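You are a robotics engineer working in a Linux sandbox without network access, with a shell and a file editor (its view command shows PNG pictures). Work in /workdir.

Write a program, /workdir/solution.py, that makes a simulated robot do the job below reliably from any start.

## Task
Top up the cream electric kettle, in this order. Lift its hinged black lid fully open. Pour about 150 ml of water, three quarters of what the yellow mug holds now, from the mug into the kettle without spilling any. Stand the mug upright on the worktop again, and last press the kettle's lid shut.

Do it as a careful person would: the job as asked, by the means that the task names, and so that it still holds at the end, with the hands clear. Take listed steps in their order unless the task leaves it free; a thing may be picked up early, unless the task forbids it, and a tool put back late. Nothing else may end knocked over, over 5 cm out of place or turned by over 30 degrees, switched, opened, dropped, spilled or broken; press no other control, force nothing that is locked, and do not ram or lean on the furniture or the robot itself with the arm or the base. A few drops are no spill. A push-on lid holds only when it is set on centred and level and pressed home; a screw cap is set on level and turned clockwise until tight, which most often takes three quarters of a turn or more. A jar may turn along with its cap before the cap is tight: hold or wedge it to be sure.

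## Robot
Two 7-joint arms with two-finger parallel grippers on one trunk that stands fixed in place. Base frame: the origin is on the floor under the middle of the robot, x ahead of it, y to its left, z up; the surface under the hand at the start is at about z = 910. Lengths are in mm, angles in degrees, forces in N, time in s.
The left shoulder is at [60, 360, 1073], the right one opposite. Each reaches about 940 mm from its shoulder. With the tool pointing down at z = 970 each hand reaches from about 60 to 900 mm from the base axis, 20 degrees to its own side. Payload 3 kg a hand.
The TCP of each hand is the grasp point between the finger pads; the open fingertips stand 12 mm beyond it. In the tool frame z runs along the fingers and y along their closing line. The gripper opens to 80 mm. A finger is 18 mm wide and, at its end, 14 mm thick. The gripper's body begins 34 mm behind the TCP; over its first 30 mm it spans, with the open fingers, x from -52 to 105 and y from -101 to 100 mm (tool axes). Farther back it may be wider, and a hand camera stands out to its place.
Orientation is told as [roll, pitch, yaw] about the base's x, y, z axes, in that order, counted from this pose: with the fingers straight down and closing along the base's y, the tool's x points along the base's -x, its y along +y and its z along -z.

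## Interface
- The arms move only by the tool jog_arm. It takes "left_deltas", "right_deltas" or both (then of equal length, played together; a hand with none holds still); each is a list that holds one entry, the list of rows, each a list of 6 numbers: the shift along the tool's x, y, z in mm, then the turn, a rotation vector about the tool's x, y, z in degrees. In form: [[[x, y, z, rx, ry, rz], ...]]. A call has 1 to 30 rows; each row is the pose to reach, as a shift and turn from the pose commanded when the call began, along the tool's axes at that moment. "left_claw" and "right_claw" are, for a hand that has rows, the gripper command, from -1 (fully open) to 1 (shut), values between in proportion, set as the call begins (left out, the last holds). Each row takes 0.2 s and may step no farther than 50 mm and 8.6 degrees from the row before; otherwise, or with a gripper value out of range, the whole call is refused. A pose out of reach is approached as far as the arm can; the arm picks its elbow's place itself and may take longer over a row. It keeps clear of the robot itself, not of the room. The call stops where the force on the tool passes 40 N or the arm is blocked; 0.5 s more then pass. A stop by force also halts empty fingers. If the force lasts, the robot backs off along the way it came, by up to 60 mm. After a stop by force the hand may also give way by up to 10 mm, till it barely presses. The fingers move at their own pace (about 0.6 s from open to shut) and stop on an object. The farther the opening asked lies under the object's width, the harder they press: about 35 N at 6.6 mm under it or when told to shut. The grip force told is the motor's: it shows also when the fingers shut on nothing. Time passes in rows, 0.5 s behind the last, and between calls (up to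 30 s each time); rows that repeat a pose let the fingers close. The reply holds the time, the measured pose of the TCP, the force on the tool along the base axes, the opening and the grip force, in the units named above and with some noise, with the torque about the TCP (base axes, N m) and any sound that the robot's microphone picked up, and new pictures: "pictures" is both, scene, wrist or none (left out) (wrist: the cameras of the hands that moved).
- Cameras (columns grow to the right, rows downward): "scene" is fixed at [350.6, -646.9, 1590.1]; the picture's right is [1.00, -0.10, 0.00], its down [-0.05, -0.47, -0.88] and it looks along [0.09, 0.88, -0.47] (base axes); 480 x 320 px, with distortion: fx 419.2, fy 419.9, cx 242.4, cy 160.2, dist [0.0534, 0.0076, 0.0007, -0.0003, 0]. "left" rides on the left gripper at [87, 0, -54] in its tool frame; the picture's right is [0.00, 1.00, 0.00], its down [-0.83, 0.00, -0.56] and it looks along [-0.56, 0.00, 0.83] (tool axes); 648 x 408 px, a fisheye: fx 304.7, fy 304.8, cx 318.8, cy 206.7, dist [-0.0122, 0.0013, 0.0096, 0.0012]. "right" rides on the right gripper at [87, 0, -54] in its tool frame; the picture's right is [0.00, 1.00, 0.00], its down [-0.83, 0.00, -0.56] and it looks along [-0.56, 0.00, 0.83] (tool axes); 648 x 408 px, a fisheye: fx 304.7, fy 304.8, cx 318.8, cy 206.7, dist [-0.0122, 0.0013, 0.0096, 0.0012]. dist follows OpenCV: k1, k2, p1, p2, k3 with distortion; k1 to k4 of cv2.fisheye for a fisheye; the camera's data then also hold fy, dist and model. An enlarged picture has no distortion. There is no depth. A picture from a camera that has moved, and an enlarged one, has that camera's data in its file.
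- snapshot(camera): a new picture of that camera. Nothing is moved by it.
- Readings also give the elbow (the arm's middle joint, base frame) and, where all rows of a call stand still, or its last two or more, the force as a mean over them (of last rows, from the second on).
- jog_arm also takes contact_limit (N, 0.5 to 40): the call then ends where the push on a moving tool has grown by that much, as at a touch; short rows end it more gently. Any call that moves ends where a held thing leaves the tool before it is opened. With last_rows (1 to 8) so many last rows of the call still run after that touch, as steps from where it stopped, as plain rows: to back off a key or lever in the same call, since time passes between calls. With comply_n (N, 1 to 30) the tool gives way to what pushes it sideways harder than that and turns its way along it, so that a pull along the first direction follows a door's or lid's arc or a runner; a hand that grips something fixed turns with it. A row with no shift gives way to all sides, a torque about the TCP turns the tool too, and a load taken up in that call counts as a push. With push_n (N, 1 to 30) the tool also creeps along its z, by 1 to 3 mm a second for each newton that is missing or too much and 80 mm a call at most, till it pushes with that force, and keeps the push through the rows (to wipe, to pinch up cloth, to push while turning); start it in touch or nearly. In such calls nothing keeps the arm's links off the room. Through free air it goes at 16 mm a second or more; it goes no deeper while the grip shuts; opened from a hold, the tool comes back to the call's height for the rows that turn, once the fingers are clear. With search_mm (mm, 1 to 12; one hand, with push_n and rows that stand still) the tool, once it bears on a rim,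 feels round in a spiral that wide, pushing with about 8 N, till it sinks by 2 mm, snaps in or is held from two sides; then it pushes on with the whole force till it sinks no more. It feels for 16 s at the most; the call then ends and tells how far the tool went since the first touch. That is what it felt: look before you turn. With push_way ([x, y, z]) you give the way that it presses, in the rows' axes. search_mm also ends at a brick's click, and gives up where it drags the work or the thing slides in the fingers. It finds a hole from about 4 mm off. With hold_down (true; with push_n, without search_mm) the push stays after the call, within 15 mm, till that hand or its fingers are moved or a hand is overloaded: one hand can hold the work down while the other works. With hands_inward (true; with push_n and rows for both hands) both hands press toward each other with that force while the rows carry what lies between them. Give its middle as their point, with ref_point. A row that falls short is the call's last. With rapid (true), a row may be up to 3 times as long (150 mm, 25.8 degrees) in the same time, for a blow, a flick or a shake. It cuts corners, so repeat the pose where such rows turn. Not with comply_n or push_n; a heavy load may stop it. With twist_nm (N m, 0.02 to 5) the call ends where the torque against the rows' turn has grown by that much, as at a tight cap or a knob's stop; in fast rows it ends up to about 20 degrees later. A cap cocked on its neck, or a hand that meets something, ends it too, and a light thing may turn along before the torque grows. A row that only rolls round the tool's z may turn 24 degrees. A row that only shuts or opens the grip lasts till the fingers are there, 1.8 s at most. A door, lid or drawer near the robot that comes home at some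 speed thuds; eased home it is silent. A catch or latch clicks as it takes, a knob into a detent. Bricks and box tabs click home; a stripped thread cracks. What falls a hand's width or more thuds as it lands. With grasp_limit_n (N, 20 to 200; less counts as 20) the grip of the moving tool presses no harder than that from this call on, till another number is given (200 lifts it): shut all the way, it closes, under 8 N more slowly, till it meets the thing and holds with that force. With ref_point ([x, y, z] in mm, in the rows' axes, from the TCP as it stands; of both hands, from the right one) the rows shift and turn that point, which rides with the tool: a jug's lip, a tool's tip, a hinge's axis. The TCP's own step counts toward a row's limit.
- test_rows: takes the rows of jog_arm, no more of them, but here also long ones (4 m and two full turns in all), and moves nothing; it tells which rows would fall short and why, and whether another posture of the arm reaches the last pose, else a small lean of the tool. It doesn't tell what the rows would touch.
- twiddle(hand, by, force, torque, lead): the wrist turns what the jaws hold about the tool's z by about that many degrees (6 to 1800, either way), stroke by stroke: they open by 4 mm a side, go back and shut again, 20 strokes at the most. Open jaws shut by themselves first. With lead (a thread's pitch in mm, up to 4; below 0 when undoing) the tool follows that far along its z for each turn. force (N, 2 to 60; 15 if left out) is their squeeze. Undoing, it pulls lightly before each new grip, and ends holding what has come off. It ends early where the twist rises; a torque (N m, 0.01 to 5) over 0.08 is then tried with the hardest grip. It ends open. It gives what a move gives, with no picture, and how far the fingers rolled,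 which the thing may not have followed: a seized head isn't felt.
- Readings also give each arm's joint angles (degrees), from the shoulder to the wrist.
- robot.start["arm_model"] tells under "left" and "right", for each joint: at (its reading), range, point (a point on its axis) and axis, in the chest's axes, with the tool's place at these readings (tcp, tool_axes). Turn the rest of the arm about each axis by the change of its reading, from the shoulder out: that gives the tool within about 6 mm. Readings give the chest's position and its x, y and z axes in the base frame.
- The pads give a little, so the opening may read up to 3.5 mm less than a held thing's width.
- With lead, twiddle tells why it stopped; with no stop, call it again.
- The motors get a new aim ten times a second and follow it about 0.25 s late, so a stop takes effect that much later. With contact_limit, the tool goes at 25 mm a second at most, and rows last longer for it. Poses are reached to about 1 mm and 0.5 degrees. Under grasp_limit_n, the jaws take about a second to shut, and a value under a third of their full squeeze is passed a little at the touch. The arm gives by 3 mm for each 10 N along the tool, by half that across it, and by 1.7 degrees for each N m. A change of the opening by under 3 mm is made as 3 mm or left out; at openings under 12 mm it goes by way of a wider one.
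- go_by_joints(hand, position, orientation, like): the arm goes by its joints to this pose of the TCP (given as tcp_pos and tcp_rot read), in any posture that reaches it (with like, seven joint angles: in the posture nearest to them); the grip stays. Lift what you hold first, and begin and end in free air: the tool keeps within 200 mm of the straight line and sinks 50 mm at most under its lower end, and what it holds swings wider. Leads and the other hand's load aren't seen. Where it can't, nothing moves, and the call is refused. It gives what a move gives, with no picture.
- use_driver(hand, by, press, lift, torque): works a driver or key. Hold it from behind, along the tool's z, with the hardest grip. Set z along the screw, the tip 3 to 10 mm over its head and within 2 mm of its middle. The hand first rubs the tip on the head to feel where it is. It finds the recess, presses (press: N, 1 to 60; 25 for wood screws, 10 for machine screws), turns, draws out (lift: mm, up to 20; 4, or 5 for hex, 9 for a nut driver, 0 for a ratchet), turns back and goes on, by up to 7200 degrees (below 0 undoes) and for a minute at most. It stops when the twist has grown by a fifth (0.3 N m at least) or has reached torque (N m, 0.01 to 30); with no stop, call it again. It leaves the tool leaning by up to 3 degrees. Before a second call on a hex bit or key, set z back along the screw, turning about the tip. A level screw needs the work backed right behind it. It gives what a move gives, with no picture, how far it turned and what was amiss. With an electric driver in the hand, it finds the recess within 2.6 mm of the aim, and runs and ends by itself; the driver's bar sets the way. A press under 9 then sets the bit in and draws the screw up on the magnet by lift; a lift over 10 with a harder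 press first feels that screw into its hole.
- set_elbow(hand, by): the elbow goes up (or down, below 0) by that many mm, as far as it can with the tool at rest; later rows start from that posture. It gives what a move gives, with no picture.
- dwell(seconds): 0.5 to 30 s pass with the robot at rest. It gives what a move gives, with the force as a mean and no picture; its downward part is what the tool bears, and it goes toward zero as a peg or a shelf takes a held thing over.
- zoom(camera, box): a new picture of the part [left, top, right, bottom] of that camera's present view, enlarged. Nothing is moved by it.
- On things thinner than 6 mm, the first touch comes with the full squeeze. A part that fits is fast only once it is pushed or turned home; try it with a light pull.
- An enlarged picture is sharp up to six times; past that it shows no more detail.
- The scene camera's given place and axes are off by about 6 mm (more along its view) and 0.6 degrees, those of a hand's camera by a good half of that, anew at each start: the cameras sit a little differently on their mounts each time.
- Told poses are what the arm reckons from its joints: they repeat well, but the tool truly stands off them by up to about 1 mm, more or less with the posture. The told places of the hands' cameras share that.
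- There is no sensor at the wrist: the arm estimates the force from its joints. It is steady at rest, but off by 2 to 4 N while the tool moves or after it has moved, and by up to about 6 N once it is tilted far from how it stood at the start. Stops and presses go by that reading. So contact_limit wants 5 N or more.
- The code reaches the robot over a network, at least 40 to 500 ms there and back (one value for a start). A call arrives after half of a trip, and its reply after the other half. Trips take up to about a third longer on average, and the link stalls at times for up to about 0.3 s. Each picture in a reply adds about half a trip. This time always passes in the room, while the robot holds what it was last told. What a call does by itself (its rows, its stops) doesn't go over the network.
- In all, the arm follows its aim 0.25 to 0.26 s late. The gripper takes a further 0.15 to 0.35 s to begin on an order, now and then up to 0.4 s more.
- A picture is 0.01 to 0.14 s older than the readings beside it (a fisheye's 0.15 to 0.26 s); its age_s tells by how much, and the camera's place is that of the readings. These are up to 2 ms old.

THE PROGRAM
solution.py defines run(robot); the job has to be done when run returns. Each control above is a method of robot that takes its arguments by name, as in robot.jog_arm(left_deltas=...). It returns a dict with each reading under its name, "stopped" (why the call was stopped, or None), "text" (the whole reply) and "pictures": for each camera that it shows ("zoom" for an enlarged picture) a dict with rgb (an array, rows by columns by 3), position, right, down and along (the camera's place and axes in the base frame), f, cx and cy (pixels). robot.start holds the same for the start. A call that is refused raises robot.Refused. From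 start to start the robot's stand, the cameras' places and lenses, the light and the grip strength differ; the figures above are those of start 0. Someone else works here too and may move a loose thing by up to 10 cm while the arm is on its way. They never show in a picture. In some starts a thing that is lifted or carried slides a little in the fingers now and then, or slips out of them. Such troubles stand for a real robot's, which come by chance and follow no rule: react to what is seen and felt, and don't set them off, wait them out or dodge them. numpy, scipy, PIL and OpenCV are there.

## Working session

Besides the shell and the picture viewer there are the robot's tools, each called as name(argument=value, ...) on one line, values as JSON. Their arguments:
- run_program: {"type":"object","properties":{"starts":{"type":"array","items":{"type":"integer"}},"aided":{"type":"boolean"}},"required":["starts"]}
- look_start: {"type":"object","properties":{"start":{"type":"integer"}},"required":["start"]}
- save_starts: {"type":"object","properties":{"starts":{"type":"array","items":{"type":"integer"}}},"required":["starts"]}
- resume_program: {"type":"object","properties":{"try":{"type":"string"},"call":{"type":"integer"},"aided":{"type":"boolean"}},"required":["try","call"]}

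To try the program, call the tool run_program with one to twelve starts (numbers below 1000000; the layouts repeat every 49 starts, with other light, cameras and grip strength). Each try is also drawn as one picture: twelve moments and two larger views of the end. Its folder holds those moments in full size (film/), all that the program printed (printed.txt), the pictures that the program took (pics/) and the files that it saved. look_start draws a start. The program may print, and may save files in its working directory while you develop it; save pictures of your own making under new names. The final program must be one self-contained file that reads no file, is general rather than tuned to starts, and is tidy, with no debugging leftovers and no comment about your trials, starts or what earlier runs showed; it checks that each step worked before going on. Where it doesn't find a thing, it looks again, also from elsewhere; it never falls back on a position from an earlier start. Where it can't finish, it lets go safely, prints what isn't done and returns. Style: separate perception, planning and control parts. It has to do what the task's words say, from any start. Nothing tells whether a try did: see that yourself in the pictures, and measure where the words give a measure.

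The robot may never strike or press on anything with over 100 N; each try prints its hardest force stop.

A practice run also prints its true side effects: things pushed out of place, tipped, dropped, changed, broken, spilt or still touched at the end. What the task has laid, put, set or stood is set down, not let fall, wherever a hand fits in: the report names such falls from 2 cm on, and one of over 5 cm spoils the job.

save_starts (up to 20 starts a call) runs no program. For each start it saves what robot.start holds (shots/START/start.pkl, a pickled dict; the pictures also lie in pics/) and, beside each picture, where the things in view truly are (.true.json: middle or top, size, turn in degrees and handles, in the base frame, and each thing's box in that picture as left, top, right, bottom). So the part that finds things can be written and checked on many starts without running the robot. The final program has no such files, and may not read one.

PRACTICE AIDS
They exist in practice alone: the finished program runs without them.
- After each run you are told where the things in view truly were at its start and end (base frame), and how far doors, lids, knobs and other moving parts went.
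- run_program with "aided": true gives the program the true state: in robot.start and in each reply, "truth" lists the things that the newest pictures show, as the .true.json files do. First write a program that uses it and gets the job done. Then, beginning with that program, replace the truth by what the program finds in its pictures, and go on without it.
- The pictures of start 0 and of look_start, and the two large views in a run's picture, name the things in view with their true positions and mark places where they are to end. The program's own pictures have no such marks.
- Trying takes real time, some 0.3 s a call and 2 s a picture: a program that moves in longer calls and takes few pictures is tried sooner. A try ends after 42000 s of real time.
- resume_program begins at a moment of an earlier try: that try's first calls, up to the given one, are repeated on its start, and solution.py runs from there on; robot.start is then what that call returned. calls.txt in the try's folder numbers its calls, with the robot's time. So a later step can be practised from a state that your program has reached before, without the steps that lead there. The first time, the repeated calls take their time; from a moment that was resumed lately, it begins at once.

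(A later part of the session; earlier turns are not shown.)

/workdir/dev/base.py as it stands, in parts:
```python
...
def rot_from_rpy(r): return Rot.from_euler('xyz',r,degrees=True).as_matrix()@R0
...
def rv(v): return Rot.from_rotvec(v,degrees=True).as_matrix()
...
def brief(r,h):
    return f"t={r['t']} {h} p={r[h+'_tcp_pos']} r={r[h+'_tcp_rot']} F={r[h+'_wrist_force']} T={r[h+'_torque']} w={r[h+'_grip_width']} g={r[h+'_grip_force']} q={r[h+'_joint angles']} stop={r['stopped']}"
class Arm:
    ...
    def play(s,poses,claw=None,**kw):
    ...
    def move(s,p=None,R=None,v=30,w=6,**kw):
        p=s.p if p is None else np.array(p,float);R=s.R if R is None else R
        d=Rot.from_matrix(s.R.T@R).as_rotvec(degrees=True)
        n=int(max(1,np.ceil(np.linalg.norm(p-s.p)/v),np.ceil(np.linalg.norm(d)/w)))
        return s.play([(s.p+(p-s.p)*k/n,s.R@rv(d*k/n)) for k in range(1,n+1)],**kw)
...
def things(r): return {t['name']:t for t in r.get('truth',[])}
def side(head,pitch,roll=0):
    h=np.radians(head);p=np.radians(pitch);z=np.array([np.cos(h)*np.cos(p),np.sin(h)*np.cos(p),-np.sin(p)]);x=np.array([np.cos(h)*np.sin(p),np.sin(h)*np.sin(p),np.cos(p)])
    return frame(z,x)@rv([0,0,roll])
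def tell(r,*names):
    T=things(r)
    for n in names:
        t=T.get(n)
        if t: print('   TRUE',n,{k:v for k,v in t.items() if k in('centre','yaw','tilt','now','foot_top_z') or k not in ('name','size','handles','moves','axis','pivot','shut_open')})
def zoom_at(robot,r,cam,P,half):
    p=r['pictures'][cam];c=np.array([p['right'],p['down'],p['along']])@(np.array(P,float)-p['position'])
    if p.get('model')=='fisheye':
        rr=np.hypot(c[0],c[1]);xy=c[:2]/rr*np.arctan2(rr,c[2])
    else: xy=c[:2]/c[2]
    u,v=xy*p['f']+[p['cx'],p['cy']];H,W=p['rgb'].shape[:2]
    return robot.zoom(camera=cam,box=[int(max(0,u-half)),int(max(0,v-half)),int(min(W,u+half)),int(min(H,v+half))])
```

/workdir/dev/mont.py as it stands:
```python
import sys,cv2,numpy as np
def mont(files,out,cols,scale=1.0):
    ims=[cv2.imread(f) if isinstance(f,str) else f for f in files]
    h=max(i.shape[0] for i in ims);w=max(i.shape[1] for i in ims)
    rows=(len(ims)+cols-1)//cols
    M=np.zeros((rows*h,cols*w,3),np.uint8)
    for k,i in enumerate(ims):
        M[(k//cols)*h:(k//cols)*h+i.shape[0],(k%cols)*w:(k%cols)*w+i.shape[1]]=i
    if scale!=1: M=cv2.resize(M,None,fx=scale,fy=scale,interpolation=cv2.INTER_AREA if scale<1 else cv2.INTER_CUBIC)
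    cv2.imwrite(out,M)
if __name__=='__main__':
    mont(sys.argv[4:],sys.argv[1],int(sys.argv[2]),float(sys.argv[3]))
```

```bash
cd /workdir; cat dev/e2.py; cat dev/e3.py; cat runs/004_start0/printed.txt | cut -c1-260; cat runs/004_start0/calls.txt | cut -c1-150
```

```text
def run(robot):
    L=Arm(robot,'left');A=Arm(robot,'right')
    T=things(robot.start);knob=np.array(T['kettle lid']['handles'][0]);hinge=np.array(T['kettle lid']['pivot'])
    L.move([300,L.p[1],1300]);L.move([300,380,1300]);L.move([450,380,1230],rot_from_rpy([0,0,-90]))
    L.move([520,330,1230],rot_from_rpy([0,-40,-90]))
    A.move([400,-200,1300],rot_from_rpy([0,0,90]));A.move(None,rot_from_rpy([0,0,179]))
    Rg=side(10,40)
    r=A.move(knob-Rg[:,2]*70,Rg,claw=-0.1,pictures='both')
    r=A.move(knob,Rg,v=10,contact_limit=8,pictures='both');tell(r,'kettle lid','kettle')
    r=A.play([(A.p,A.R)]*5,claw=1,pictures='both');tell(r,'kettle lid','kettle')
    robot.snapshot(camera='left')
    prev=0
    for a in [2,4,6,8,12,20,30,45,60,70,76,80,82]:
        n=max(1,int(np.ceil((a-prev)/3)))
        r=A.play([(hinge+rv([-b,0,0])@(knob-hinge),rv([-b,0,0])@Rg) for b in np.linspace(prev,a,n+1)[1:]],pictures='scene' if a not in(45,82) else 'both');tell(r,'kettle lid','kettle');prev=a
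        if r['stopped']:break
    r=robot.snapshot(camera='left');zoom_at(robot,r,'left',hinge,110)
    r=A.play([(A.p,A.R)]*5,claw=-0.1,pictures='scene');tell(r,'kettle lid','kettle')
    r=A.move(A.p-A.R[:,2]*60,v=10,pictures='both');tell(r,'kettle lid','kettle')
    zoom_at(robot,r,'scene',hinge,60)
    r=robot.snapshot(camera='left');zoom_at(robot,r,'left',hinge,110)
def run(robot):
    L=Arm(robot,'left');A=Arm(robot,'right')
    mug=np.array([389.25,130.9,965.])
    A.move([470,80,1220],side(-15,40))
    r=A.move([350,140,1080],side(-20,35),claw=-1,pictures='both');tell(r,'mug')
    zoom_at(robot,r,'right',mug+[0,0,30],110)
    Rg=side(-20,0);z=Rg[:,2]
    r=A.move(mug-z*85+[0,0,50],side(-20,10),pictures='both');tell(r,'mug')
    r=A.move(mug-z*70,Rg,v=15,pictures='both');tell(r,'mug')
    zoom_at(robot,r,'right',mug+[0,0,30],130)
    for d in [40,25,20,15,12,9,7,5,3]:
        r=A.move(mug-z*d,Rg,v=4,contact_limit=6,pictures='wrist');tell(r,'mug')
        if r['stopped']:break
    r=A.play([(A.p,A.R)]*6,claw=1,pictures='both');tell(r,'mug')
    r=A.move(A.p+[0,0,20],v=5,pictures='both');tell(r,'mug')
    r=A.move(A.p+[0,0,100],v=15,pictures='both');tell(r,'mug')
    r=robot.dwell(seconds=5);print(r['text'])
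    r=robot.snapshot(camera='right');tell(r,'mug')
t=1.8 left p=[300.4, 203.2, 1299.8] r=[0.0, -0.1, 0.0] F=[1.0, -1.2, 0.2] T=[-0.01, 0.17, 0.03] w=79.9 g=0.1 q=[12.1, -46.2, 11.4, 124.0, 8.3, 101.4, 21.7] stop=None
     ["left joints allow a turn about the tool's z of: [330.0, -230.0]"]
t=3.6 left p=[299.4, 380.0, 1299.8] r=[-0.1, -0.1, -0.1] F=[0.5, -0.9, 0.5] T=[-0.26, -0.15, 0.12] w=79.9 g=0.1 q=[8.8, -52.9, -6.5, 127.8, -5.2, 104.7, 3.5] stop=None
     ["left joints allow a turn about the tool's z of: [350.0, -260.0]"]
t=7.2 left p=[449.8, 379.8, 1230.4] r=[0.2, -0.1, -90.2] F=[1.1, 0.1, 0.6] T=[-0.26, -0.01, 0.18] w=79.9 g=0.1 q=[38.4, -36.3, -29.8, 124.4, -17.1, 88.1, -76.0] stop=None
     ["left joints allow a turn about the tool's z of: [180.0, -220.0]"]
t=9.2 left p=[519.9, 329.7, 1230.2] r=[0.2, -39.9, -89.9] F=[1.0, -0.2, 1.1] T=[-0.03, 0.04, 0.15] w=79.9 g=0.0 q=[53.8, -31.7, -52.3, 119.9, 15.6, 76.9, -87.8] stop=None
     ["left joints allow a turn about the tool's z of: [170.0, -220.0]"]
t=12.8 right p=[399.4, -199.6, 1300.5] r=[0.2, 0.2, 90.3] F=[1.7, -0.1, 2.8] T=[0.11, 0.02, -0.11] w=79.9 g=0.0 q=[27.9, -29.9, -1.8, 114.2, -1.0, 95.9, -64.0] stop=None
     ["right joints allow a turn about the tool's z of: [270.0, -220.0]"]
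t=16.3 right p=[399.6, -200.3, 1300.0] r=[0.1, 0.0, 179.3] F=[0.7, -1.6, 1.5] T=[0.12, 0.06, -0.14] w=79.9 g=0.1 q=[47.0, -31.5, -14.8, 114.3, -7.8, 96.3, -145.8] stop=None
     ["right joints allow a turn about the tool's z of: [360.0, -130.0]"]
t=18.7 right p=[566.8, -59.8, 1193.7] r=[0.5, 49.8, -169.6] F=[-1.0, 0.8, 3.8] T=[-0.13, 0.17, -0.1] w=44.0 g=0.0 q=[35.8, -13.0, -5.5, 130.5, -50.4, 21.6, -119.3] stop=None
     ["right joints allow a turn about the tool's z of: [320.0, -90.0]"]
t=22.2 right p=[619.6, -51.1, 1147.8] r=[0.3, 49.8, -169.7] F=[-0.5, 1.6, 2.8] T=[-0.07, 0.21, -0.04] w=44.0 g=0.1 q=[33.0, -1.6, -6.3, 124.1, -56.2, 15.6, -114.2] stop=None
     ["right joints allow a turn about the tool's z of: [230.0, -90.0]"]
   TRUE kettle lid {'centre': [619.0, -35.0, 1125.0], 'now': -0.0}
   TRUE kettle {'centre': [620.0, -7.0, 1024.0], 'yaw': 90.0, 'tilt': 0, 'foot_top_z': [926.0, 1122.0]}
t=24.3 right p=[619.3, -50.9, 1148.7] r=[0.3, 49.9, -169.7] F=[0.5, 1.1, 4.2] T=[0.1, 0.15, 0.2] w=22.9 g=34.9 q=[33.1, -1.6, -6.3, 124.1, -56.1, 15.7, -114.2] stop=None
     ["right joints allow a turn about the tool's z of: [230.0, -90.0]"]
   TRUE kettle lid {'centre': [619.0, -35.0, 1125.0], 'now': -0.0}
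   TRUE kettle {'centre': [620.0, -7.0, 1024.0], 'yaw': 90.0, 'tilt': 0, 'foot_top_z': [926.0, 1122.0]}
t=25.3 right p=[619.2, -50.8, 1149.1] r=[2.5, 49.5, -168.2] F=[-1.6, 2.1, -2.5] T=[0.07, 0.29, -0.14] w=22.9 g=35.3 q=[33.3, -1.7, -6.0, 123.7, -56.1, 17.3, -115.0] stop=None
     ["right joints allow a turn about the tool's z of: [230.0, -90.0]"]
   TRUE kettle lid {'centre': [619.0, -35.0, 1125.0], 'now': 0.1}
   TRUE kettle {'centre': [620.0, -7.0, 1024.0], 'yaw': 90.0, 'tilt': 0, 'foot_top_z': [926.0, 1122.0]}
t=26.1 right p=[620.2, -49.6, 1153.2] r=[6.9, 49.1, -164.7] F=[-2.2, 0.3, -1.5] T=[-0.39, 0.28, 0.03] w=22.9 g=34.9 q=[33.7, -1.7, -5.5, 122.8, -56.0, 20.1, -117.0] stop=None
     ["right joints allow a turn about the tool's z of: [230.0, -90.0]"]
   TRUE kettle lid {'centre': [620.0, -35.0, 1128.0], 'now': 3.1}
   TRUE kettle {'centre': [620.0, -7.0, 1024.0], 'yaw': 90.0, 'tilt': 0, 'foot_top_z': [926.0, 1122.0]}
t=26.9 right p=[619.8, -48.4, 1155.9] r=[9.4, 48.7, -162.8] F=[-1.1, -0.8, -1.0] T=[-0.26, 0.22, 0.0] w=22.9 g=34.6 q=[34.0, -1.8, -5.1, 122.2, -56.0, 22.1, -118.1] stop=None
     ["right joints allow a turn about the tool's z of: [230.0, -90.0]"]
   TRUE kettle lid {'centre': [620.0, -35.0, 1130.0], 'now': 5.2}
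   TRUE kettle {'centre': [620.0, -7.0, 1024.0], 'yaw': 90.0, 'tilt': 0, 'foot_top_z': [926.0, 1122.0]}
t=27.8 right p=[619.6, -47.5, 1158.2] r=[12.2, 47.9, -160.7] F=[-2.3, -0.5, -0.2] T=[-0.27, -0.06, -0.22] w=22.9 g=35.8 q=[34.3, -1.7, -4.7, 121.5, -55.7, 24.3, -119.6] stop=None
     ["right joints allow a turn about the tool's z of: [230.0, -90.0]"]
   TRUE kettle lid {'centre': [620.0, -34.0, 1132.0], 'now': 7.2}
   TRUE kettle {'centre': [620.0, -7.0, 1024.0], 'yaw': 90.0, 'tilt': 0, 'foot_top_z': [926.0, 1122.0]}
t=28.8 right p=[619.8, -45.0, 1162.9] r=[17.3, 46.4, -157.0] F=[1.4, 0.5, -1.9] T=[-0.17, 0.2, -0.23] w=22.9 g=34.9 q=[34.9, -1.6, -4.0, 120.1, -55.4, 28.4, -122.3] stop=None
     ["right joints allow a turn about the tool's z of: [240.0, -80.0]"]
   TRUE kettle lid {'centre': [620.0, -34.0, 1136.0], 'now': 10.9}
   TRUE kettle {'centre': [620.0, -7.0, 1024.0], 'yaw': 90.0, 'tilt': 0, 'foot_top_z': [926.0, 1122.0]}
t=30.1 right p=[619.5, -38.9, 1172.2] r=[27.5, 42.7, -149.8] F=[-0.8, -0.3, 0.3] T=[-0.33, 0.04, -0.26] w=22.9 g=35.3 q=[36.2, -0.5, -2.3, 116.5, -56.1, 37.1, -126.9] stop=None
     ["right joints allow a turn about the tool's z of: [240.0, -80.0]"]
   TRUE kettle lid {'centre': [620.0, -32.0, 1144.0], 'now': 19.1}
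   TRUE kettle {'centre': [620.0, -7.0, 1024.0], 'yaw': 90.0, 'tilt': 0, 'foot_top_z': [926.0, 1122.0]}
t=31.6 right p=[619.4, -29.9, 1182.2] r=[38.3, 37.3, -142.9] F=[-0.5, 0.0, 1.1] T=[-0.03, 0.16, 0.05] w=22.9 g=34.3 q=[37.8, 1.5, -0.4, 112.1, -58.4, 46.8, -131.7] stop=None
     ["right joints allow a turn about the tool's z of: [250.0, -70.0]"]
   TRUE kettle lid {'centre': [620.0, -28.0, 1153.0], 'now': 28.9}
   TRUE kettle {'centre': [620.0, -7.0, 1024.0], 'yaw': 90.0, 'tilt': 0, 'foot_top_z': [926.0, 1122.0]}
t=33.3 right p=[619.4, -12.7, 1194.1] r=[52.0, 27.3, -135.4] F=[-2.9, -0.5, -1.6] T=[-0.24, -0.15, -0.16] w=22.9 g=35.0 q=[40.7, 6.2, 2.0, 104.9, -63.1, 61.1, -139.3] stop=None
     ["right joints allow a turn about the tool's z of: [250.0, -70.0]"]
   TRUE kettle lid {'centre': [620.0, -19.0, 1165.0], 'now': 44.3}
   TRUE kettle {'centre': [620.0, -7.0, 1024.0], 'yaw': 90.0, 'tilt': 0, 'foot_top_z': [926.0, 1122.0]}
t=35.0 right p=[619.1, 6.6, 1201.3] r=[63.1, 16.3, -131.4] F=[-1.1, -0.4, -0.9] T=[0.1, 0.19, -0.21] w=22.9 g=34.9 q=[44.0, 12.1, 3.5, 97.9, -68.8, 73.7, -147.1] stop=None
     ["right joints allow a turn about the tool's z of: [260.0, -60.0]"]
   TRUE kettle lid {'centre': [620.0, -7.0, 1175.0], 'now': 59.3}
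   TRUE kettle {'centre': [620.0, -7.0, 1024.0], 'yaw': 90.0, 'tilt': 0, 'foot_top_z': [926.0, 1122.0]}
t=36.4 right p=[619.3, 20.1, 1202.9] r=[69.5, 9.0, -130.2] F=[-0.8, -0.6, -1.3] T=[0.12, 0.12, -0.02] w=22.6 g=35.3 q=[46.4, 16.3, 3.8, 93.7, -72.9, 80.8, -152.4] stop=None
     ["right joints allow a turn about the tool's z of: [270.0, -50.0]"]
   TRUE kettle lid {'centre': [620.0, 2.0, 1179.0], 'now': 68.9}
   TRUE kettle {'centre': [620.0, -7.0, 1024.0], 'yaw': 90.0, 'tilt': 0, 'foot_top_z': [926.0, 1122.0]}
t=37.4 right p=[619.4, 28.7, 1202.9] r=[73.4, 4.5, -129.7] F=[1.5, 1.4, -4.2] T=[-0.04, 0.2, -0.5] w=22.6 g=35.0 q=[47.8, 18.9, 3.7, 91.4, -75.7, 84.5, -155.9] stop=None
     ["right joints allow a turn about the tool's z of: [270.0, -50.0]"]
   TRUE kettle lid {'centre': [620.0, 9.0, 1181.0], 'now': 74.9}
   TRUE kettle {'centre': [620.0, -6.0, 1024.0], 'yaw': 90.0, 'tilt': 0, 'foot_top_z': [926.0, 1122.0]}
t=38.5 right p=[619.3, 33.8, 1202.5] r=[75.9, 1.4, -129.2] F=[0.6, 1.9, -2.1] T=[0.08, 0.19, -0.1] w=22.9 g=34.5 q=[48.7, 20.3, 3.6, 90.4, -77.6, 86.4, -158.2] stop=None
     ["right joints allow a turn about the tool's z of: [270.0, -50.0]"]
   TRUE kettle lid {'centre': [620.0, 12.0, 1182.0], 'now': 78.8}
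   TRUE kettle {'centre': [620.0, -6.0, 1024.0], 'yaw': 90.0, 'tilt': 0, 'foot_top_z': [926.0, 1122.0]}
t=39.4 right p=[619.5, 36.3, 1202.0] r=[77.0, -0.1, -129.2] F=[-0.1, 0.9, 0.5] T=[0.03, 0.05, -0.04] w=22.9 g=34.5 q=[49.1, 21.1, 3.5, 89.7, -78.5, 87.4, -159.4] stop=None
     ["right joints allow a turn about the tool's z of: [280.0, -40.0]"]
   TRUE kettle lid {'centre': [620.0, 14.0, 1182.0], 'now': 80.7}
   TRUE kettle {'centre': [620.0, -6.0, 1024.0], 'yaw': 90.0, 'tilt': 0, 'foot_top_z': [926.0, 1122.0]}
t=41.7 right p=[619.5, 36.6, 1201.9] r=[77.1, -0.3, -129.2] F=[1.3, 1.5, 0.4] T=[-0.15, 0.0, -0.16] w=43.7 g=0.1 q=[49.2, 21.2, 3.5, 89.7, -78.5, 87.5, -159.5] stop=None
     ["right joints allow a turn about the tool's z of: [280.0, -40.0]"]
   TRUE kettle lid {'centre': [620.0, 16.0, 1182.0], 'now': 82.0}
   TRUE kettle {'centre': [620.0, -6.0, 1024.0], 'yaw': 90.0, 'tilt': 0, 'foot_top_z': [926.0, 1122.0]}
t=43.9 right p=[573.9, 73.4, 1215.8] r=[77.1, -0.3, -129.3] F=[0.3, 3.7, 2.9] T=[0.12, 0.2, -0.51] w=43.7 g=0.0 q=[53.2, 21.6, 5.7, 87.2, -77.3, 93.8, -160.1] stop=None
     ["right joints allow a turn about the tool's z of: [280.0, -40.0]"]
   TRUE kettle lid {'centre': [620.0, 16.0, 1182.0], 'now': 82.0}
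   TRUE kettle {'centre': [620.0, -6.0, 1024.0], 'yaw': 90.0, 'tilt': 0, 'foot_top_z': [926.0, 1122.0]}
1 1.8 s jog_arm
2 3.6 s jog_arm
3 7.2 s jog_arm
4 9.2 s jog_arm
5 12.8 s jog_arm
6 16.3 s jog_arm
7 18.7 s jog_arm
8 22.2 s jog_arm
9 24.3 s jog_arm
10 24.4 s snapshot
11 25.3 s jog_arm
12 26.1 s jog_arm
13 26.9 s jog_arm
14 27.8 s jog_arm
15 28.8 s jog_arm
16 30.1 s jog_arm
17 31.6 s jog_arm
18 33.3 s jog_arm
19 35.0 s jog_arm
20 36.4 s jog_arm
21 37.4 s jog_arm
22 38.5 s jog_arm
23 39.4 s jog_arm
24 39.5 s snapshot
25 39.7 s zoom
26 41.7 s jog_arm
27 43.9 s jog_arm
28 44.1 s zoom
29 44.2 s snapshot
30 44.4 s zoom
```

```bash
cd /workdir; ls runs/004_start0/pics runs/005_start0/pics | tr '\n' ' '; python3 dev/mont.py dev/m1.png 2 1 $(ls runs/004_start0/pics/*_right.png | head -4)  shots/7/pics/000_right.png shots/13/pics/000_right.png
```

```text
runs/004_start0/pics: 000_left.json 000_left.png 000_right.json 000_right.png 000_scene.json 000_scene.png 009_right.json 009_right.png 009_scene.json 009_scene.png 010_right.json 010_right.png 010_scene.json 010_scene.png 011_right.json 011_right.png 011_scene.json 011_scene.png 012_left.json 012_left.png 013_scene.json 013_scene.png 014_scene.json 014_scene.png 015_scene.json 015_scene.png 016_scene.json 016_scene.png 017_scene.json 017_scene.png 018_scene.json 018_scene.png 019_scene.json 019_scene.png 020_right.json 020_right.png 020_scene.json 020_scene.png 021_scene.json 021_scene.png 022_scene.json 022_scene.png 023_scene.json 023_scene.png 024_scene.json 024_scene.png 025_right.json 025_right.png 025_scene.json 025_scene.png 026_left.json 026_left.png 027_zoom.json 027_zoom.png 028_scene.json 028_scene.png 029_right.json 029_right.png 029_scene.json 029_scene.png 030_zoom.json 030_zoom.png 031_left.json 031_left.png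 032_zoom.json 032_zoom.png  runs/005_start0/pics: 035_right.json 035_right.png 035_scene.json 035_scene.png 037_right.json 037_right.png 037_scene.json 037_scene.png 038_zoom.json 038_zoom.png 039_right.json 039_right.png 039_scene.json 039_scene.png 040_right.json 040_right.png 040_scene.json 040_scene.png 041_zoom.json 041_zoom.png 042_right.json 042_right.png 043_right.json 043_right.png 044_right.json 044_right.png 045_right.json 045_right.png 047_right.json 047_right.png 048_right.json 048_right.png 049_right.json 049_right.png 050_right.json 050_right.png 051_right.json 051_right.png 052_right.json 052_right.png 052_scene.json 052_scene.png 053_right.json 053_right.png 053_scene.json 053_scene.png 054_right.json 054_right.png 054_scene.json 054_scene.png 057_right.json 057_right.png 
```

View /workdir/dev/m1.png

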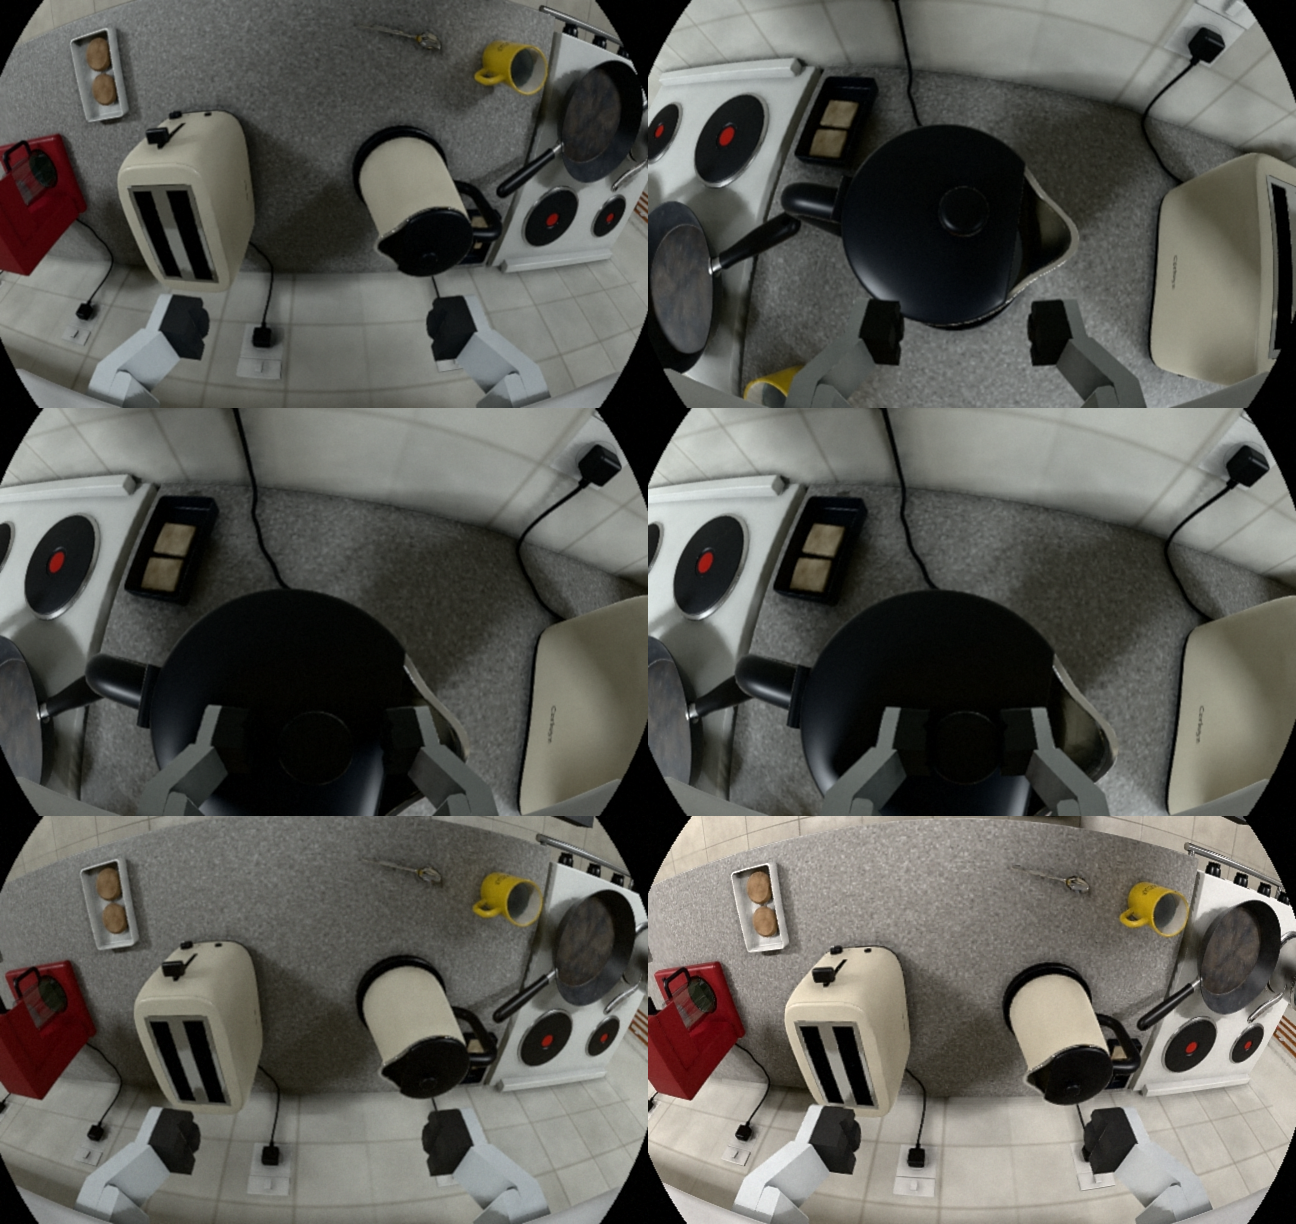

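```bash
cd /workdir; cat > dev/e6.py <<'E'
def pour_pose(K,delta,beta,th,f,h,lat=0,top=35):
    R0_=side(delta-beta,0);u=side(delta,0)[:,2];l=np.cross([0,0,1],u);R=rv(l*th)@R0_
    lipT=np.array([top,0,4.])+39*(R0_.T@u)
    return K+u*f+l*lat+[0,0,h]-R@lipT,R
def run(robot):
    print('WALL',time.time())
    L=Arm(robot,'left');A=Arm(robot,'right')
    T=things(robot.start);knob=np.array(T['kettle lid']['handles'][0]);hinge=np.array(T['kettle lid']['pivot'])
    mug=np.array(T['mug']['centre'])+[-9.7,16.9,11];K=hinge+[0,-62,-3]
    L.move([280,L.p[1],1330]);L.move([250,400,1330])
    A.move([380,K[1]-130,1300],rot_from_rpy([0,0,90]),w=8);r=A.move(None,rot_from_rpy([0,0,179]),w=8,pictures='wrist')
    robot.zoom(camera='right',box=[140,260,240,360]);robot.zoom(camera='right',box=[400,260,500,360])
    Rg=side(10,40)
    r=A.move(knob-Rg[:,2]*110,Rg,pictures='wrist')
    zoom_at(robot,r,'right',K,130)
    r=A.move(knob-Rg[:,2]*70,Rg,claw=-0.1,pictures='wrist')
    r=A.move(knob,Rg,v=10,contact_limit=8);
    r=A.play([(A.p,A.R)]*5,claw=1);
    arc=lambda b:(hinge+rv([-b,0,0])@(knob-hinge),rv([-b,0,0])@Rg)
    for seq in [[1],[2],[3],[4],[6],list(range(9,82,4))+[83]]:
        r=A.play([arc(b) for b in seq]+[arc(seq[-1])]*2,pictures='wrist');tell(r,'kettle lid','kettle')
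    r=A.play([(A.p,A.R)]*4,claw=-0.1)
    r=A.move(A.p-A.R[:,2]*70,v=15,pictures='wrist');tell(r,'kettle lid','kettle')
    back=(A.p,A.R)
    A.move(K+[-150,60,110],side(-5,40))
    r=A.move(K+[-75,-20,75],side(0,45),claw=-1,pictures='wrist')
    A.move(K+[-170,60,110],side(0,35))
    r=A.move(mug+[-45,0,115],side(0,35),pictures='wrist');tell(r,'mug')
    zoom_at(robot,r,'right',mug+[0,0,30],110)
    r=A.move(mug+[-85,0,50],side(0,10))
    r=A.move(mug+[-70,0,0],side(0,0),v=15,pictures='wrist');tell(r,'mug')
    zoom_at(robot,r,'right',mug+[0,0,30],130)
    A.move(mug+[-70,0,120],side(0,0));A.move(K+[-200,40,105],side(0,0))
    r=robot.set_elbow(hand='right',by=-120);print('ELB',r['right_elbow'],brief(r,'right'),r['text'][-300:])
    tab=np.array([[0,30,-30,104],[12,45,0,92],[25,57,12,80],[32,60,18,75],[44,60,25,68],[60,60,22,55],[76,60,15,30]],float)
    def pp(th):
        d,f,h=[np.interp(th,tab[:,0],tab[:,i]) for i in (1,2,3)];return pour_pose(K,d,30,th,f,h)
    r=A.move(*pp(0),v=15,w=4);print(r['right_elbow'])
    r=A.play([pp(t) for t in range(3,34,3)]);print(r['right_elbow'])
    r=A.play([pp(t) for t in range(36,77,4)],pictures='both');print(r['right_elbow']);tell(r,'kettle lid','kettle')
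    r=A.play([pp(t) for t in (68,60,52,44,37,30)]);print(r['right_elbow'])
    r=A.play([pp(t) for t in range(27,-1,-3)]);print(r['right_elbow'])
    r=A.move(K+[-200,40,105],side(0,0));print(r['right_elbow'])
    r=robot.set_elbow(hand='right',by=120);print('ELB',r['right_elbow'],brief(r,'right'))
    A.move(K+[-150,60,110],side(-5,40),claw=-0.1)
    r=A.move(*back,pictures='wrist');tell(r,'kettle lid','kettle')
    A.move(*arc(82),v=10,contact_limit=8)
    A.play([(A.p,A.R)]*5,claw=1)
    for seq in [list(range(78,8,-4)),[6],[4],[2],[1],[0],[-1]]:
        r=A.play([arc(b) for b in seq]+[arc(seq[-1])]*2,pictures='wrist');tell(r,'kettle lid','kettle')
    r=A.play([(A.p,A.R)]*4,claw=-0.1)
    r=A.move(A.p-A.R[:,2]*110,v=15,pictures='wrist');tell(r,'kettle lid','kettle')
    print('WALL',time.time())
E
cat dev/base.py dev/e6.py > solution.py
```

```text
(no output)
```

run_program(starts=[1,3,5], aided=true)

```text
start 1: the program ran to its end; ended at 98 s after 50 calls; force stops 0; side effects: none; picture: runs/008_start1/film.png
truly, at the start (base frame, mm): kettle lid middle [719.0, -85.0, 1125.0], turned to -0.0 degrees (shut 0.0, open 82.0); mug middle [499.0, 64.0, 956.0], turned -60.0 degrees; kettle middle [720.0, -57.0, 1024.0], turned 90.0 degrees; cooker side unit worktop top [688.0, -1200.0, 910.0], turned -90.0 degrees
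truly, at the end (base frame, mm): kettle lid middle [720.0, -89.0, 1128.0], turned to 2.9 degrees (shut 0.0, open 82.0); mug middle [499.0, 64.0, 956.0], turned -60.0 degrees; kettle middle [721.0, -61.0, 1024.0], turned 91.0 degrees; kettle base middle [720.0, -88.0, 921.0], turned 90.0 degrees; kettle switch middle [817.0, -35.0, 948.0], turned to 0.0 degrees (shut 0.0, open 14.0); kettle base socket switch middle [991.0, 30.0, 1163.0], turned to 10.0 degrees (shut -10.0, open 10.0); teaspoon middle [470.0, -110.0, 917.0], turned 80.0 degrees; kettle base plug middle [994.0, 30.0, 1100.0], turned -90.0 degrees; kettle base cord middle [926.0, 0.0, 948.0]; toaster lever middle [701.0, -450.0, 1036.0], slid to -0.0 (shut 0.0, open 76.0); toaster socket switch middle [991.0, -350.0, 1163.0], turned to 10.0 degrees (shut -10.0, open 10.0); tea bag middle [843.0, 125.0, 918.0], turned -88.0 degrees; toaster plug middle [994.0, -350.0, 1100.0], turned -90.0 degrees; toaster middle [732.0, -450.0, 1005.0], turned -90.0 degrees
truly, parts that move: kettle lid turns from 0 (shut) to 82 (open) degrees: -0 at the start, -0 to 81.9 on the way, 2.9 at the end; kettle switch turns from 0 (shut) to 14 (open) degrees: 0 at the start, 0 to 0 on the way, 0 at the end; toaster lever slides from 0 (shut) to 76 (open) mm: -0 at the start, -0 to -0 on the way, -0 at the end; kettle base socket switch turns from -10 (shut) to 10 (open) degrees: 10 at the start, 10 to 10 on the way, 10 at the end; toaster socket switch turns from -10 (shut) to 10 (open) degrees: 10 at the start, 10 to 10 on the way, 10 at the end; toaster cancel button slides from 0 (shut) to 2 (open) mm: -0 at the start, -0 to -0 on the way, -0 at the end; cooker oven dial turns from 0 (shut) to 260 (open) degrees: 0 at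 the start, 0 to 0 on the way, 0 at the end; cooker front right knob turns from 180 (shut) to 0 (open) degrees: 180 at the start, 180 to 180 on the way, 180 at the end
7.9 q=[-140.7, -13.2, 164.7, 108.0, 11.0, 7.7, -207.6] stop=None
   TRUE kettle lid {'centre': [720.0, -89.0, 1128.0], 'now': 2.9}
   TRUE kettle {'centre': [721.0, -61.0, 1024.0], 'yaw': 91.0, 'tilt': 0, 'foot_top_z': [926.0, 1122.0]}
t=89.2 right p=[734.8, -59.4, 1177.4] r=[23.3, 47.5, -126.2] F=[-0.4, 1.1, 0.3] T=[-0.39, 0.05, 0.15] w=0.0 g=17.9 q=[-140.7, -13.2, 164.7, 108.0, 11.0, 7.7, -207.6] stop=None
     ['right hand out of reach, approached as far as the arm can: row 1 (row 1: joint 3, 7 at its end (1 is at the shoulder); short by 4.0 mm and 3.0 degrees)']
   TRUE kettle lid {'centre': [720.0, -89.0, 1128.0], 'now': 2.9}
   TRUE kettle {'centre': [721.0, -61.0, 1024.0], 'yaw': 91.0, 'tilt': 0, 'foot_top_z': [926.0, 1122.0]}
t=91.2 right p=[735.2, -60.6, 1176.1] r=[22.1, 48.1, -127.6] F=[-0.7, 1.0, 0.6] T=[-0.44, 0.08, 0.13] w=0.0 g=18.4 q=[-140.6, -13.3, 164.7, 108.1, 12.7, 7.5, -208.1] stop=None
   TRUE kettle lid {'centre': [720.0, -89.0, 1128.0], 'now': 2.9}
   TRUE kettle {'centre': [721.0, -61.0, 1024.0], 'yaw': 91.0, 'tilt': 0, 'foot_top_z': [926.0, 1122.0]}
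t=92.7 right p=[735.2, -60.5, 1175.3] r=[21.1, 48.0, -128.3] F=[-1.2, 0.9, 0.6] T=[-0.45, 0.06, 0.11] w=0.0 g=18.5 q=[-140.7, -13.3, 164.8, 107.8, 13.9, 8.2, -208.8] stop=None
   TRUE kettle lid {'centre': [720.0, -89.0, 1128.0], 'now': 2.9}
   TRUE kettle {'centre': [721.0, -61.0, 1024.0], 'yaw': 91.0, 'tilt': 0, 'foot_top_z': [926.0, 1122.0]}
t=94.3 right p=[735.0, -59.5, 1175.3] r=[21.1, 48.0, -128.3] F=[-1.4, 0.5, 0.5] T=[-0.42, -0.02, 0.09] w=0.0 g=18.5 q=[-140.5, -13.3, 164.7, 107.8, 13.7, 8.2, -208.6] stop=None
     ['right hand out of reach, approached as far as the arm can: row 1 (row 1: joint 3, 7 at its end (1 is at the shoulder); short by 3.0 mm and 2.0 degrees)']
   TRUE kettle lid {'centre': [720.0, -89.0, 1128.0], 'now': 2.9}
   TRUE kettle {'centre': [721.0, -61.0, 1024.0], 'yaw': 91.0, 'tilt': 0, 'foot_top_z': [926.0, 1122.0]}
t=96.1 right p=[734.6, -58.8, 1176.0] r=[20.5, 48.2, -129.1] F=[-1.6, 0.5, -0.4] T=[-0.39, -0.05, -0.01] w=44.0 g=0.0 q=[-140.2, -13.3, 164.4, 107.8, 13.7, 8.2, -207.9] stop=None
t=98.3 right p=[656.4, -94.2, 1244.5] r=[20.6, 48.2, -129.1] F=[-0.9, 1.6, -1.4] T=[-0.33, -0.09, -0.05] w=44.0 g=0.1 q=[-111.4, 7.1, 135.7, 120.2, -14.3, 13.8, -187.2] stop=None
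   TRUE kettle lid {'centre': [720.0, -89.0, 1128.0], 'now': 2.9}
   TRUE kettle {'centre': [721.0, -61.0, 1024.0], 'yaw': 91.0, 'tilt': 0, 'foot_top_z': [926.0, 1122.0]}
WALL 1798457181.6680317

start 3: the program ran to its end; ended at 111 s after 50 calls; force stops 0; side effects: none; picture: runs/008_start3/film.png
truly, at the start (base frame, mm): kettle lid middle [669.0, -135.0, 1125.0], turned to -0.0 degrees (shut 0.0, open 82.0); mug middle [449.0, 14.0, 956.0], turned -60.0 degrees; kettle middle [670.0, -107.0, 1024.0], turned 90.0 degrees; cooker side unit worktop top [638.0, -1250.0, 910.0], turned -90.0 degrees
truly, at the end (base frame, mm): kettle lid middle [669.0, -135.0, 1125.0], turned to -0.0 degrees (shut 0.0, open 82.0); mug middle [449.0, 14.0, 956.0], turned -60.0 degrees; kettle middle [670.0, -107.0, 1024.0], turned 90.0 degrees; kettle base middle [670.0, -138.0, 921.0], turned 90.0 degrees; kettle switch middle [766.0, -83.0, 948.0], turned to 0.0 degrees (shut 0.0, open 14.0); teaspoon middle [420.0, -160.0, 917.0], turned 80.0 degrees; toaster lever middle [651.0, -500.0, 1036.0], slid to -0.0 (shut 0.0, open 76.0); kettle base socket switch middle [941.0, -20.0, 1163.0], turned to 10.0 degrees (shut -10.0, open 10.0); kettle base plug middle [944.0, -20.0, 1100.0], turned -90.0 degrees; toaster cancel button middle [545.0, -470.0, 948.0], slid to -0.0 (shut 0.0, open 2.0); toaster middle [682.0, -500.0, 1005.0], turned -90.0 degrees; kettle base cord middle [876.0, -50.0, 948.0]; toaster socket switch middle [941.0, -400.0, 1163.0], turned to 10.0 degrees (shut -10.0, open 10.0); toaster plug middle [944.0, -400.0, 1100.0], turned -90.0 degrees; tea bag middle [793.0, 75.0, 918.0], turned -88.0 degrees; saucepan lid middle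 [508.0, 583.0, 1035.0], turned -60.0 degrees
truly, parts that move: kettle lid turns from 0 (shut) to 82 (open) degrees: -0 at the start, -0 to 81.7 on the way, -0 at the end; toaster lever slides from 0 (shut) to 76 (open) mm: -0 at the start, -0 to -0 on the way, -0 at the end; toaster cancel button slides from 0 (shut) to 2 (open) mm: -0 at the start, -0 to -0 on the way, -0 at the end; kettle switch turns from 0 (shut) to 14 (open) degrees: 0 at the start, 0 to 0 on the way, 0 at the end; kettle base socket switch turns from -10 (shut) to 10 (open) degrees: 10 at the start, 10 to 10 on the way, 10 at the end; toaster socket switch turns from -10 (shut) to 10 (open) degrees: 10 at the start, 10 to 10 on the way, 10 at the end; cooker oven dial turns from 0 (shut) to 260 (open) degrees: 0 at the start, 0 to 0 on the way, 0 at the end; cooker front right knob turns from 180 (shut) to 0 (open) degrees: 180 at the start, 180 to 180 on the way, 180 at the end
top=None
   TRUE kettle lid {'centre': [669.0, -134.0, 1129.0], 'now': 4.5}
   TRUE kettle {'centre': [670.0, -106.0, 1024.0], 'yaw': 90.0, 'tilt': 0, 'foot_top_z': [926.0, 1122.0]}
t=99.0 right p=[669.4, -148.4, 1153.8] r=[6.0, 49.2, -165.2] F=[0.2, 1.4, 4.6] T=[0.25, 0.53, 0.14] w=22.8 g=41.4 q=[38.9, -1.1, -22.9, 124.7, -45.3, 10.1, -134.7] stop=None
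   TRUE kettle lid {'centre': [669.0, -134.0, 1128.0], 'now': 2.8}
   TRUE kettle {'centre': [670.0, -106.0, 1024.0], 'yaw': 90.0, 'tilt': 0, 'foot_top_z': [926.0, 1122.0]}
t=100.6 right p=[669.5, -149.0, 1152.9] r=[4.3, 49.8, -166.4] F=[0.1, 2.0, 8.9] T=[-0.29, 0.39, 0.29] w=22.8 g=41.6 q=[38.6, -0.9, -23.0, 125.1, -45.4, 8.5, -133.9] stop=None
   TRUE kettle lid {'centre': [669.0, -134.0, 1127.0], 'now': 2.0}
   TRUE kettle {'centre': [670.0, -106.0, 1024.0], 'yaw': 90.0, 'tilt': 0, 'foot_top_z': [926.0, 1122.0]}
t=102.2 right p=[669.3, -150.1, 1150.2] r=[1.4, 50.0, -169.0] F=[-1.7, -0.7, 5.7] T=[0.12, 0.25, 0.01] w=22.8 g=42.0 q=[38.5, -0.8, -23.2, 125.8, -43.6, 7.0, -134.1] stop=None
     ['heard: click']
   TRUE kettle lid {'centre': [669.0, -135.0, 1125.0], 'now': -0.0}
   TRUE kettle {'centre': [670.0, -107.0, 1024.0], 'yaw': 90.0, 'tilt': 0, 'foot_top_z': [926.0, 1122.0]}
t=103.8 right p=[669.2, -150.2, 1150.2] r=[1.1, 49.9, -169.2] F=[-0.2, -2.0, 5.5] T=[0.07, 0.3, 0.63] w=22.8 g=42.4 q=[38.5, -0.8, -23.2, 125.8, -42.7, 6.9, -134.9] stop=None
   TRUE kettle lid {'centre': [669.0, -135.0, 1125.0], 'now': -0.0}
   TRUE kettle {'centre': [670.0, -107.0, 1024.0], 'yaw': 90.0, 'tilt': 0, 'foot_top_z': [926.0, 1122.0]}
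t=105.4 right p=[669.2, -150.3, 1150.2] r=[-0.2, 50.4, -170.1] F=[-0.4, 1.1, 8.8] T=[-0.21, 0.15, 0.19] w=22.8 g=41.5 q=[38.3, -0.7, -23.3, 126.1, -42.6, 5.8, -134.5] stop=None
   TRUE kettle lid {'centre': [669.0, -135.0, 1125.0], 'now': -0.0}
   TRUE kettle {'centre': [670.0, -107.0, 1024.0], 'yaw': 90.0, 'tilt': 0, 'foot_top_z': [926.0, 1122.0]}
t=108.0 right p=[669.2, -150.3, 1150.3] r=[-0.5, 50.4, -170.3] F=[0.1, -3.5, 1.9] T=[0.17, 0.25, 0.32] w=43.8 g=0.0 q=[38.3, -0.8, -23.3, 126.2, -42.2, 5.6, -134.8] stop=None
t=110.5 right p=[586.3, -167.1, 1217.1] r=[-1.6, 50.3, -171.1] F=[0.7, -2.7, -1.7] T=[0.23, -0.1, 0.18] w=43.8 g=0.1 q=[39.0, -20.7, -19.9, 136.0, -42.9, 17.2, -136.5] stop=None
   TRUE kettle lid {'centre': [669.0, -135.0, 1125.0], 'now': -0.0}
   TRUE kettle {'centre': [670.0, -107.0, 1024.0], 'yaw': 90.0, 'tilt': 0, 'foot_top_z': [926.0, 1122.0]}
WALL 1798454942.6808436

start 5: the program ran to its end; ended at 102 s after 50 calls; force stops 0; side effects: none; picture: runs/008_start5/film.png
truly, at the start (base frame, mm): kettle lid middle [619.0, -35.0, 1125.0], turned to -0.0 degrees (shut 0.0, open 82.0); mug middle [399.0, 114.0, 956.0], turned -60.0 degrees; kettle middle [620.0, -7.0, 1024.0], turned 90.0 degrees
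truly, at the end (base frame, mm): kettle lid middle [619.0, -34.0, 1125.0], turned to -0.0 degrees (shut 0.0, open 82.0); mug middle [399.0, 114.0, 956.0], turned -60.0 degrees; kettle middle [620.0, -6.0, 1024.0], turned 90.0 degrees; kettle base middle [620.0, -38.0, 921.0], turned 90.0 degrees; kettle switch middle [717.0, 18.0, 948.0], turned to 0.0 degrees (shut 0.0, open 14.0); teaspoon middle [370.0, -60.0, 917.0], turned 80.0 degrees; toaster lever middle [601.0, -400.0, 1036.0], slid to -0.0 (shut 0.0, open 76.0); kettle base socket switch middle [891.0, 80.0, 1163.0], turned to 10.0 degrees (shut -10.0, open 10.0); kettle base plug middle [894.0, 80.0, 1100.0], turned -90.0 degrees; toaster cancel button middle [495.0, -370.0, 948.0], slid to -0.0 (shut 0.0, open 2.0); toaster middle [632.0, -400.0, 1005.0], turned -90.0 degrees; kettle base cord middle [826.0, 50.0, 948.0]; toaster socket switch middle [891.0, -300.0, 1163.0], turned to 10.0 degrees (shut -10.0, open 10.0); toaster plug middle [894.0, -300.0, 1100.0], turned -90.0 degrees; tea bag middle [743.0, 175.0, 918.0], turned -88.0 degrees
truly, parts that move: kettle lid turns from 0 (shut) to 82 (open) degrees: -0 at the start, -0 to 81.8 on the way, -0 at the end; toaster lever slides from 0 (shut) to 76 (open) mm: -0 at the start, -0 to -0 on the way, -0 at the end; toaster cancel button slides from 0 (shut) to 2 (open) mm: -0 at the start, -0 to -0 on the way, -0 at the end; kettle switch turns from 0 (shut) to 14 (open) degrees: 0 at the start, 0 to 0 on the way, 0 at the end; kettle base socket switch turns from -10 (shut) to 10 (open) degrees: 10 at the start, 10 to 10 on the way, 10 at the end; toaster socket switch turns from -10 (shut) to 10 (open) degrees: 10 at the start, 10 to 10 on the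 way, 10 at the end; cooker oven dial turns from 0 (shut) to 260 (open) degrees: 0 at the start, 0 to 0 on the way, 0 at the end; cooker front right knob turns from 180 (shut) to 0 (open) degrees: 180 at the start, 180 to 180 on the way, 180 at the end
, -57.4, 22.9, -116.8] stop=None
   TRUE kettle lid {'centre': [619.0, -34.0, 1130.0], 'now': 4.8}
   TRUE kettle {'centre': [620.0, -6.0, 1024.0], 'yaw': 90.0, 'tilt': 0, 'foot_top_z': [926.0, 1122.0]}
t=92.7 right p=[619.5, -49.0, 1153.9] r=[6.0, 49.0, -165.7] F=[-0.8, 0.8, 0.2] T=[0.09, -0.2, 0.03] w=22.8 g=36.1 q=[66.6, -2.2, -38.0, 122.5, -57.1, 21.1, -116.0] stop=None
   TRUE kettle lid {'centre': [619.0, -34.0, 1128.0], 'now': 3.0}
   TRUE kettle {'centre': [620.0, -6.0, 1024.0], 'yaw': 90.0, 'tilt': 0, 'foot_top_z': [926.0, 1122.0]}
t=93.9 right p=[619.5, -49.5, 1152.3] r=[4.0, 49.8, -167.2] F=[0.2, 2.6, 3.7] T=[-0.41, -0.19, -0.08] w=22.8 g=36.2 q=[66.2, -2.2, -38.1, 123.0, -58.5, 19.3, -113.8] stop=None
   TRUE kettle lid {'centre': [619.0, -34.0, 1127.0], 'now': 2.0}
   TRUE kettle {'centre': [620.0, -6.0, 1024.0], 'yaw': 90.0, 'tilt': 0, 'foot_top_z': [926.0, 1122.0]}
t=95.2 right p=[619.5, -50.5, 1149.9] r=[1.2, 49.8, -169.4] F=[0.5, 1.3, 2.0] T=[0.2, -0.11, 0.32] w=22.8 g=35.9 q=[65.9, -2.1, -38.4, 123.6, -57.9, 17.5, -113.2] stop=None
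     ['heard: click']
   TRUE kettle lid {'centre': [619.0, -34.0, 1125.0], 'now': 0.0}
   TRUE kettle {'centre': [620.0, -6.0, 1024.0], 'yaw': 90.0, 'tilt': 0, 'foot_top_z': [926.0, 1122.0]}
t=96.5 right p=[619.5, -50.5, 1149.9] r=[1.1, 49.8, -169.4] F=[-2.0, 1.6, 4.9] T=[-0.2, -0.26, 0.03] w=22.8 g=36.3 q=[65.8, -2.0, -38.4, 123.6, -57.9, 17.4, -113.2] stop=None
   TRUE kettle lid {'centre': [619.0, -34.0, 1125.0], 'now': -0.0}
   TRUE kettle {'centre': [620.0, -6.0, 1024.0], 'yaw': 90.0, 'tilt': 0, 'foot_top_z': [926.0, 1122.0]}
t=97.8 right p=[619.4, -50.6, 1149.7] r=[-0.9, 50.4, -170.9] F=[1.6, 2.6, 6.9] T=[-0.34, -0.15, -0.01] w=22.8 g=35.8 q=[65.5, -2.0, -38.5, 123.8, -59.2, 15.9, -111.3] stop=None
   TRUE kettle lid {'centre': [619.0, -34.0, 1125.0], 'now': -0.0}
   TRUE kettle {'centre': [620.0, -6.0, 1024.0], 'yaw': 90.0, 'tilt': 0, 'foot_top_z': [926.0, 1122.0]}
t=99.9 right p=[619.4, -50.6, 1149.7] r=[-0.9, 50.4, -170.9] F=[0.9, -0.5, 0.1] T=[-0.08, -0.1, 0.05] w=43.9 g=0.1 q=[65.4, -2.0, -38.5, 123.8, -59.2, 15.9, -111.3] stop=None
t=102.2 right p=[536.8, -67.0, 1217.1] r=[-1.7, 50.1, -171.5] F=[0.8, -0.9, -1.2] T=[0.01, -0.28, 0.04] w=43.9 g=0.1 q=[65.5, -22.3, -29.9, 132.2, -60.8, 31.9, -112.9] stop=None
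   TRUE kettle lid {'centre': [619.0, -34.0, 1125.0], 'now': -0.0}
   TRUE kettle {'centre': [620.0, -6.0, 1024.0], 'yaw': 90.0, 'tilt': 0, 'foot_top_z': [926.0, 1122.0]}
WALL 1798454920.3151624
```

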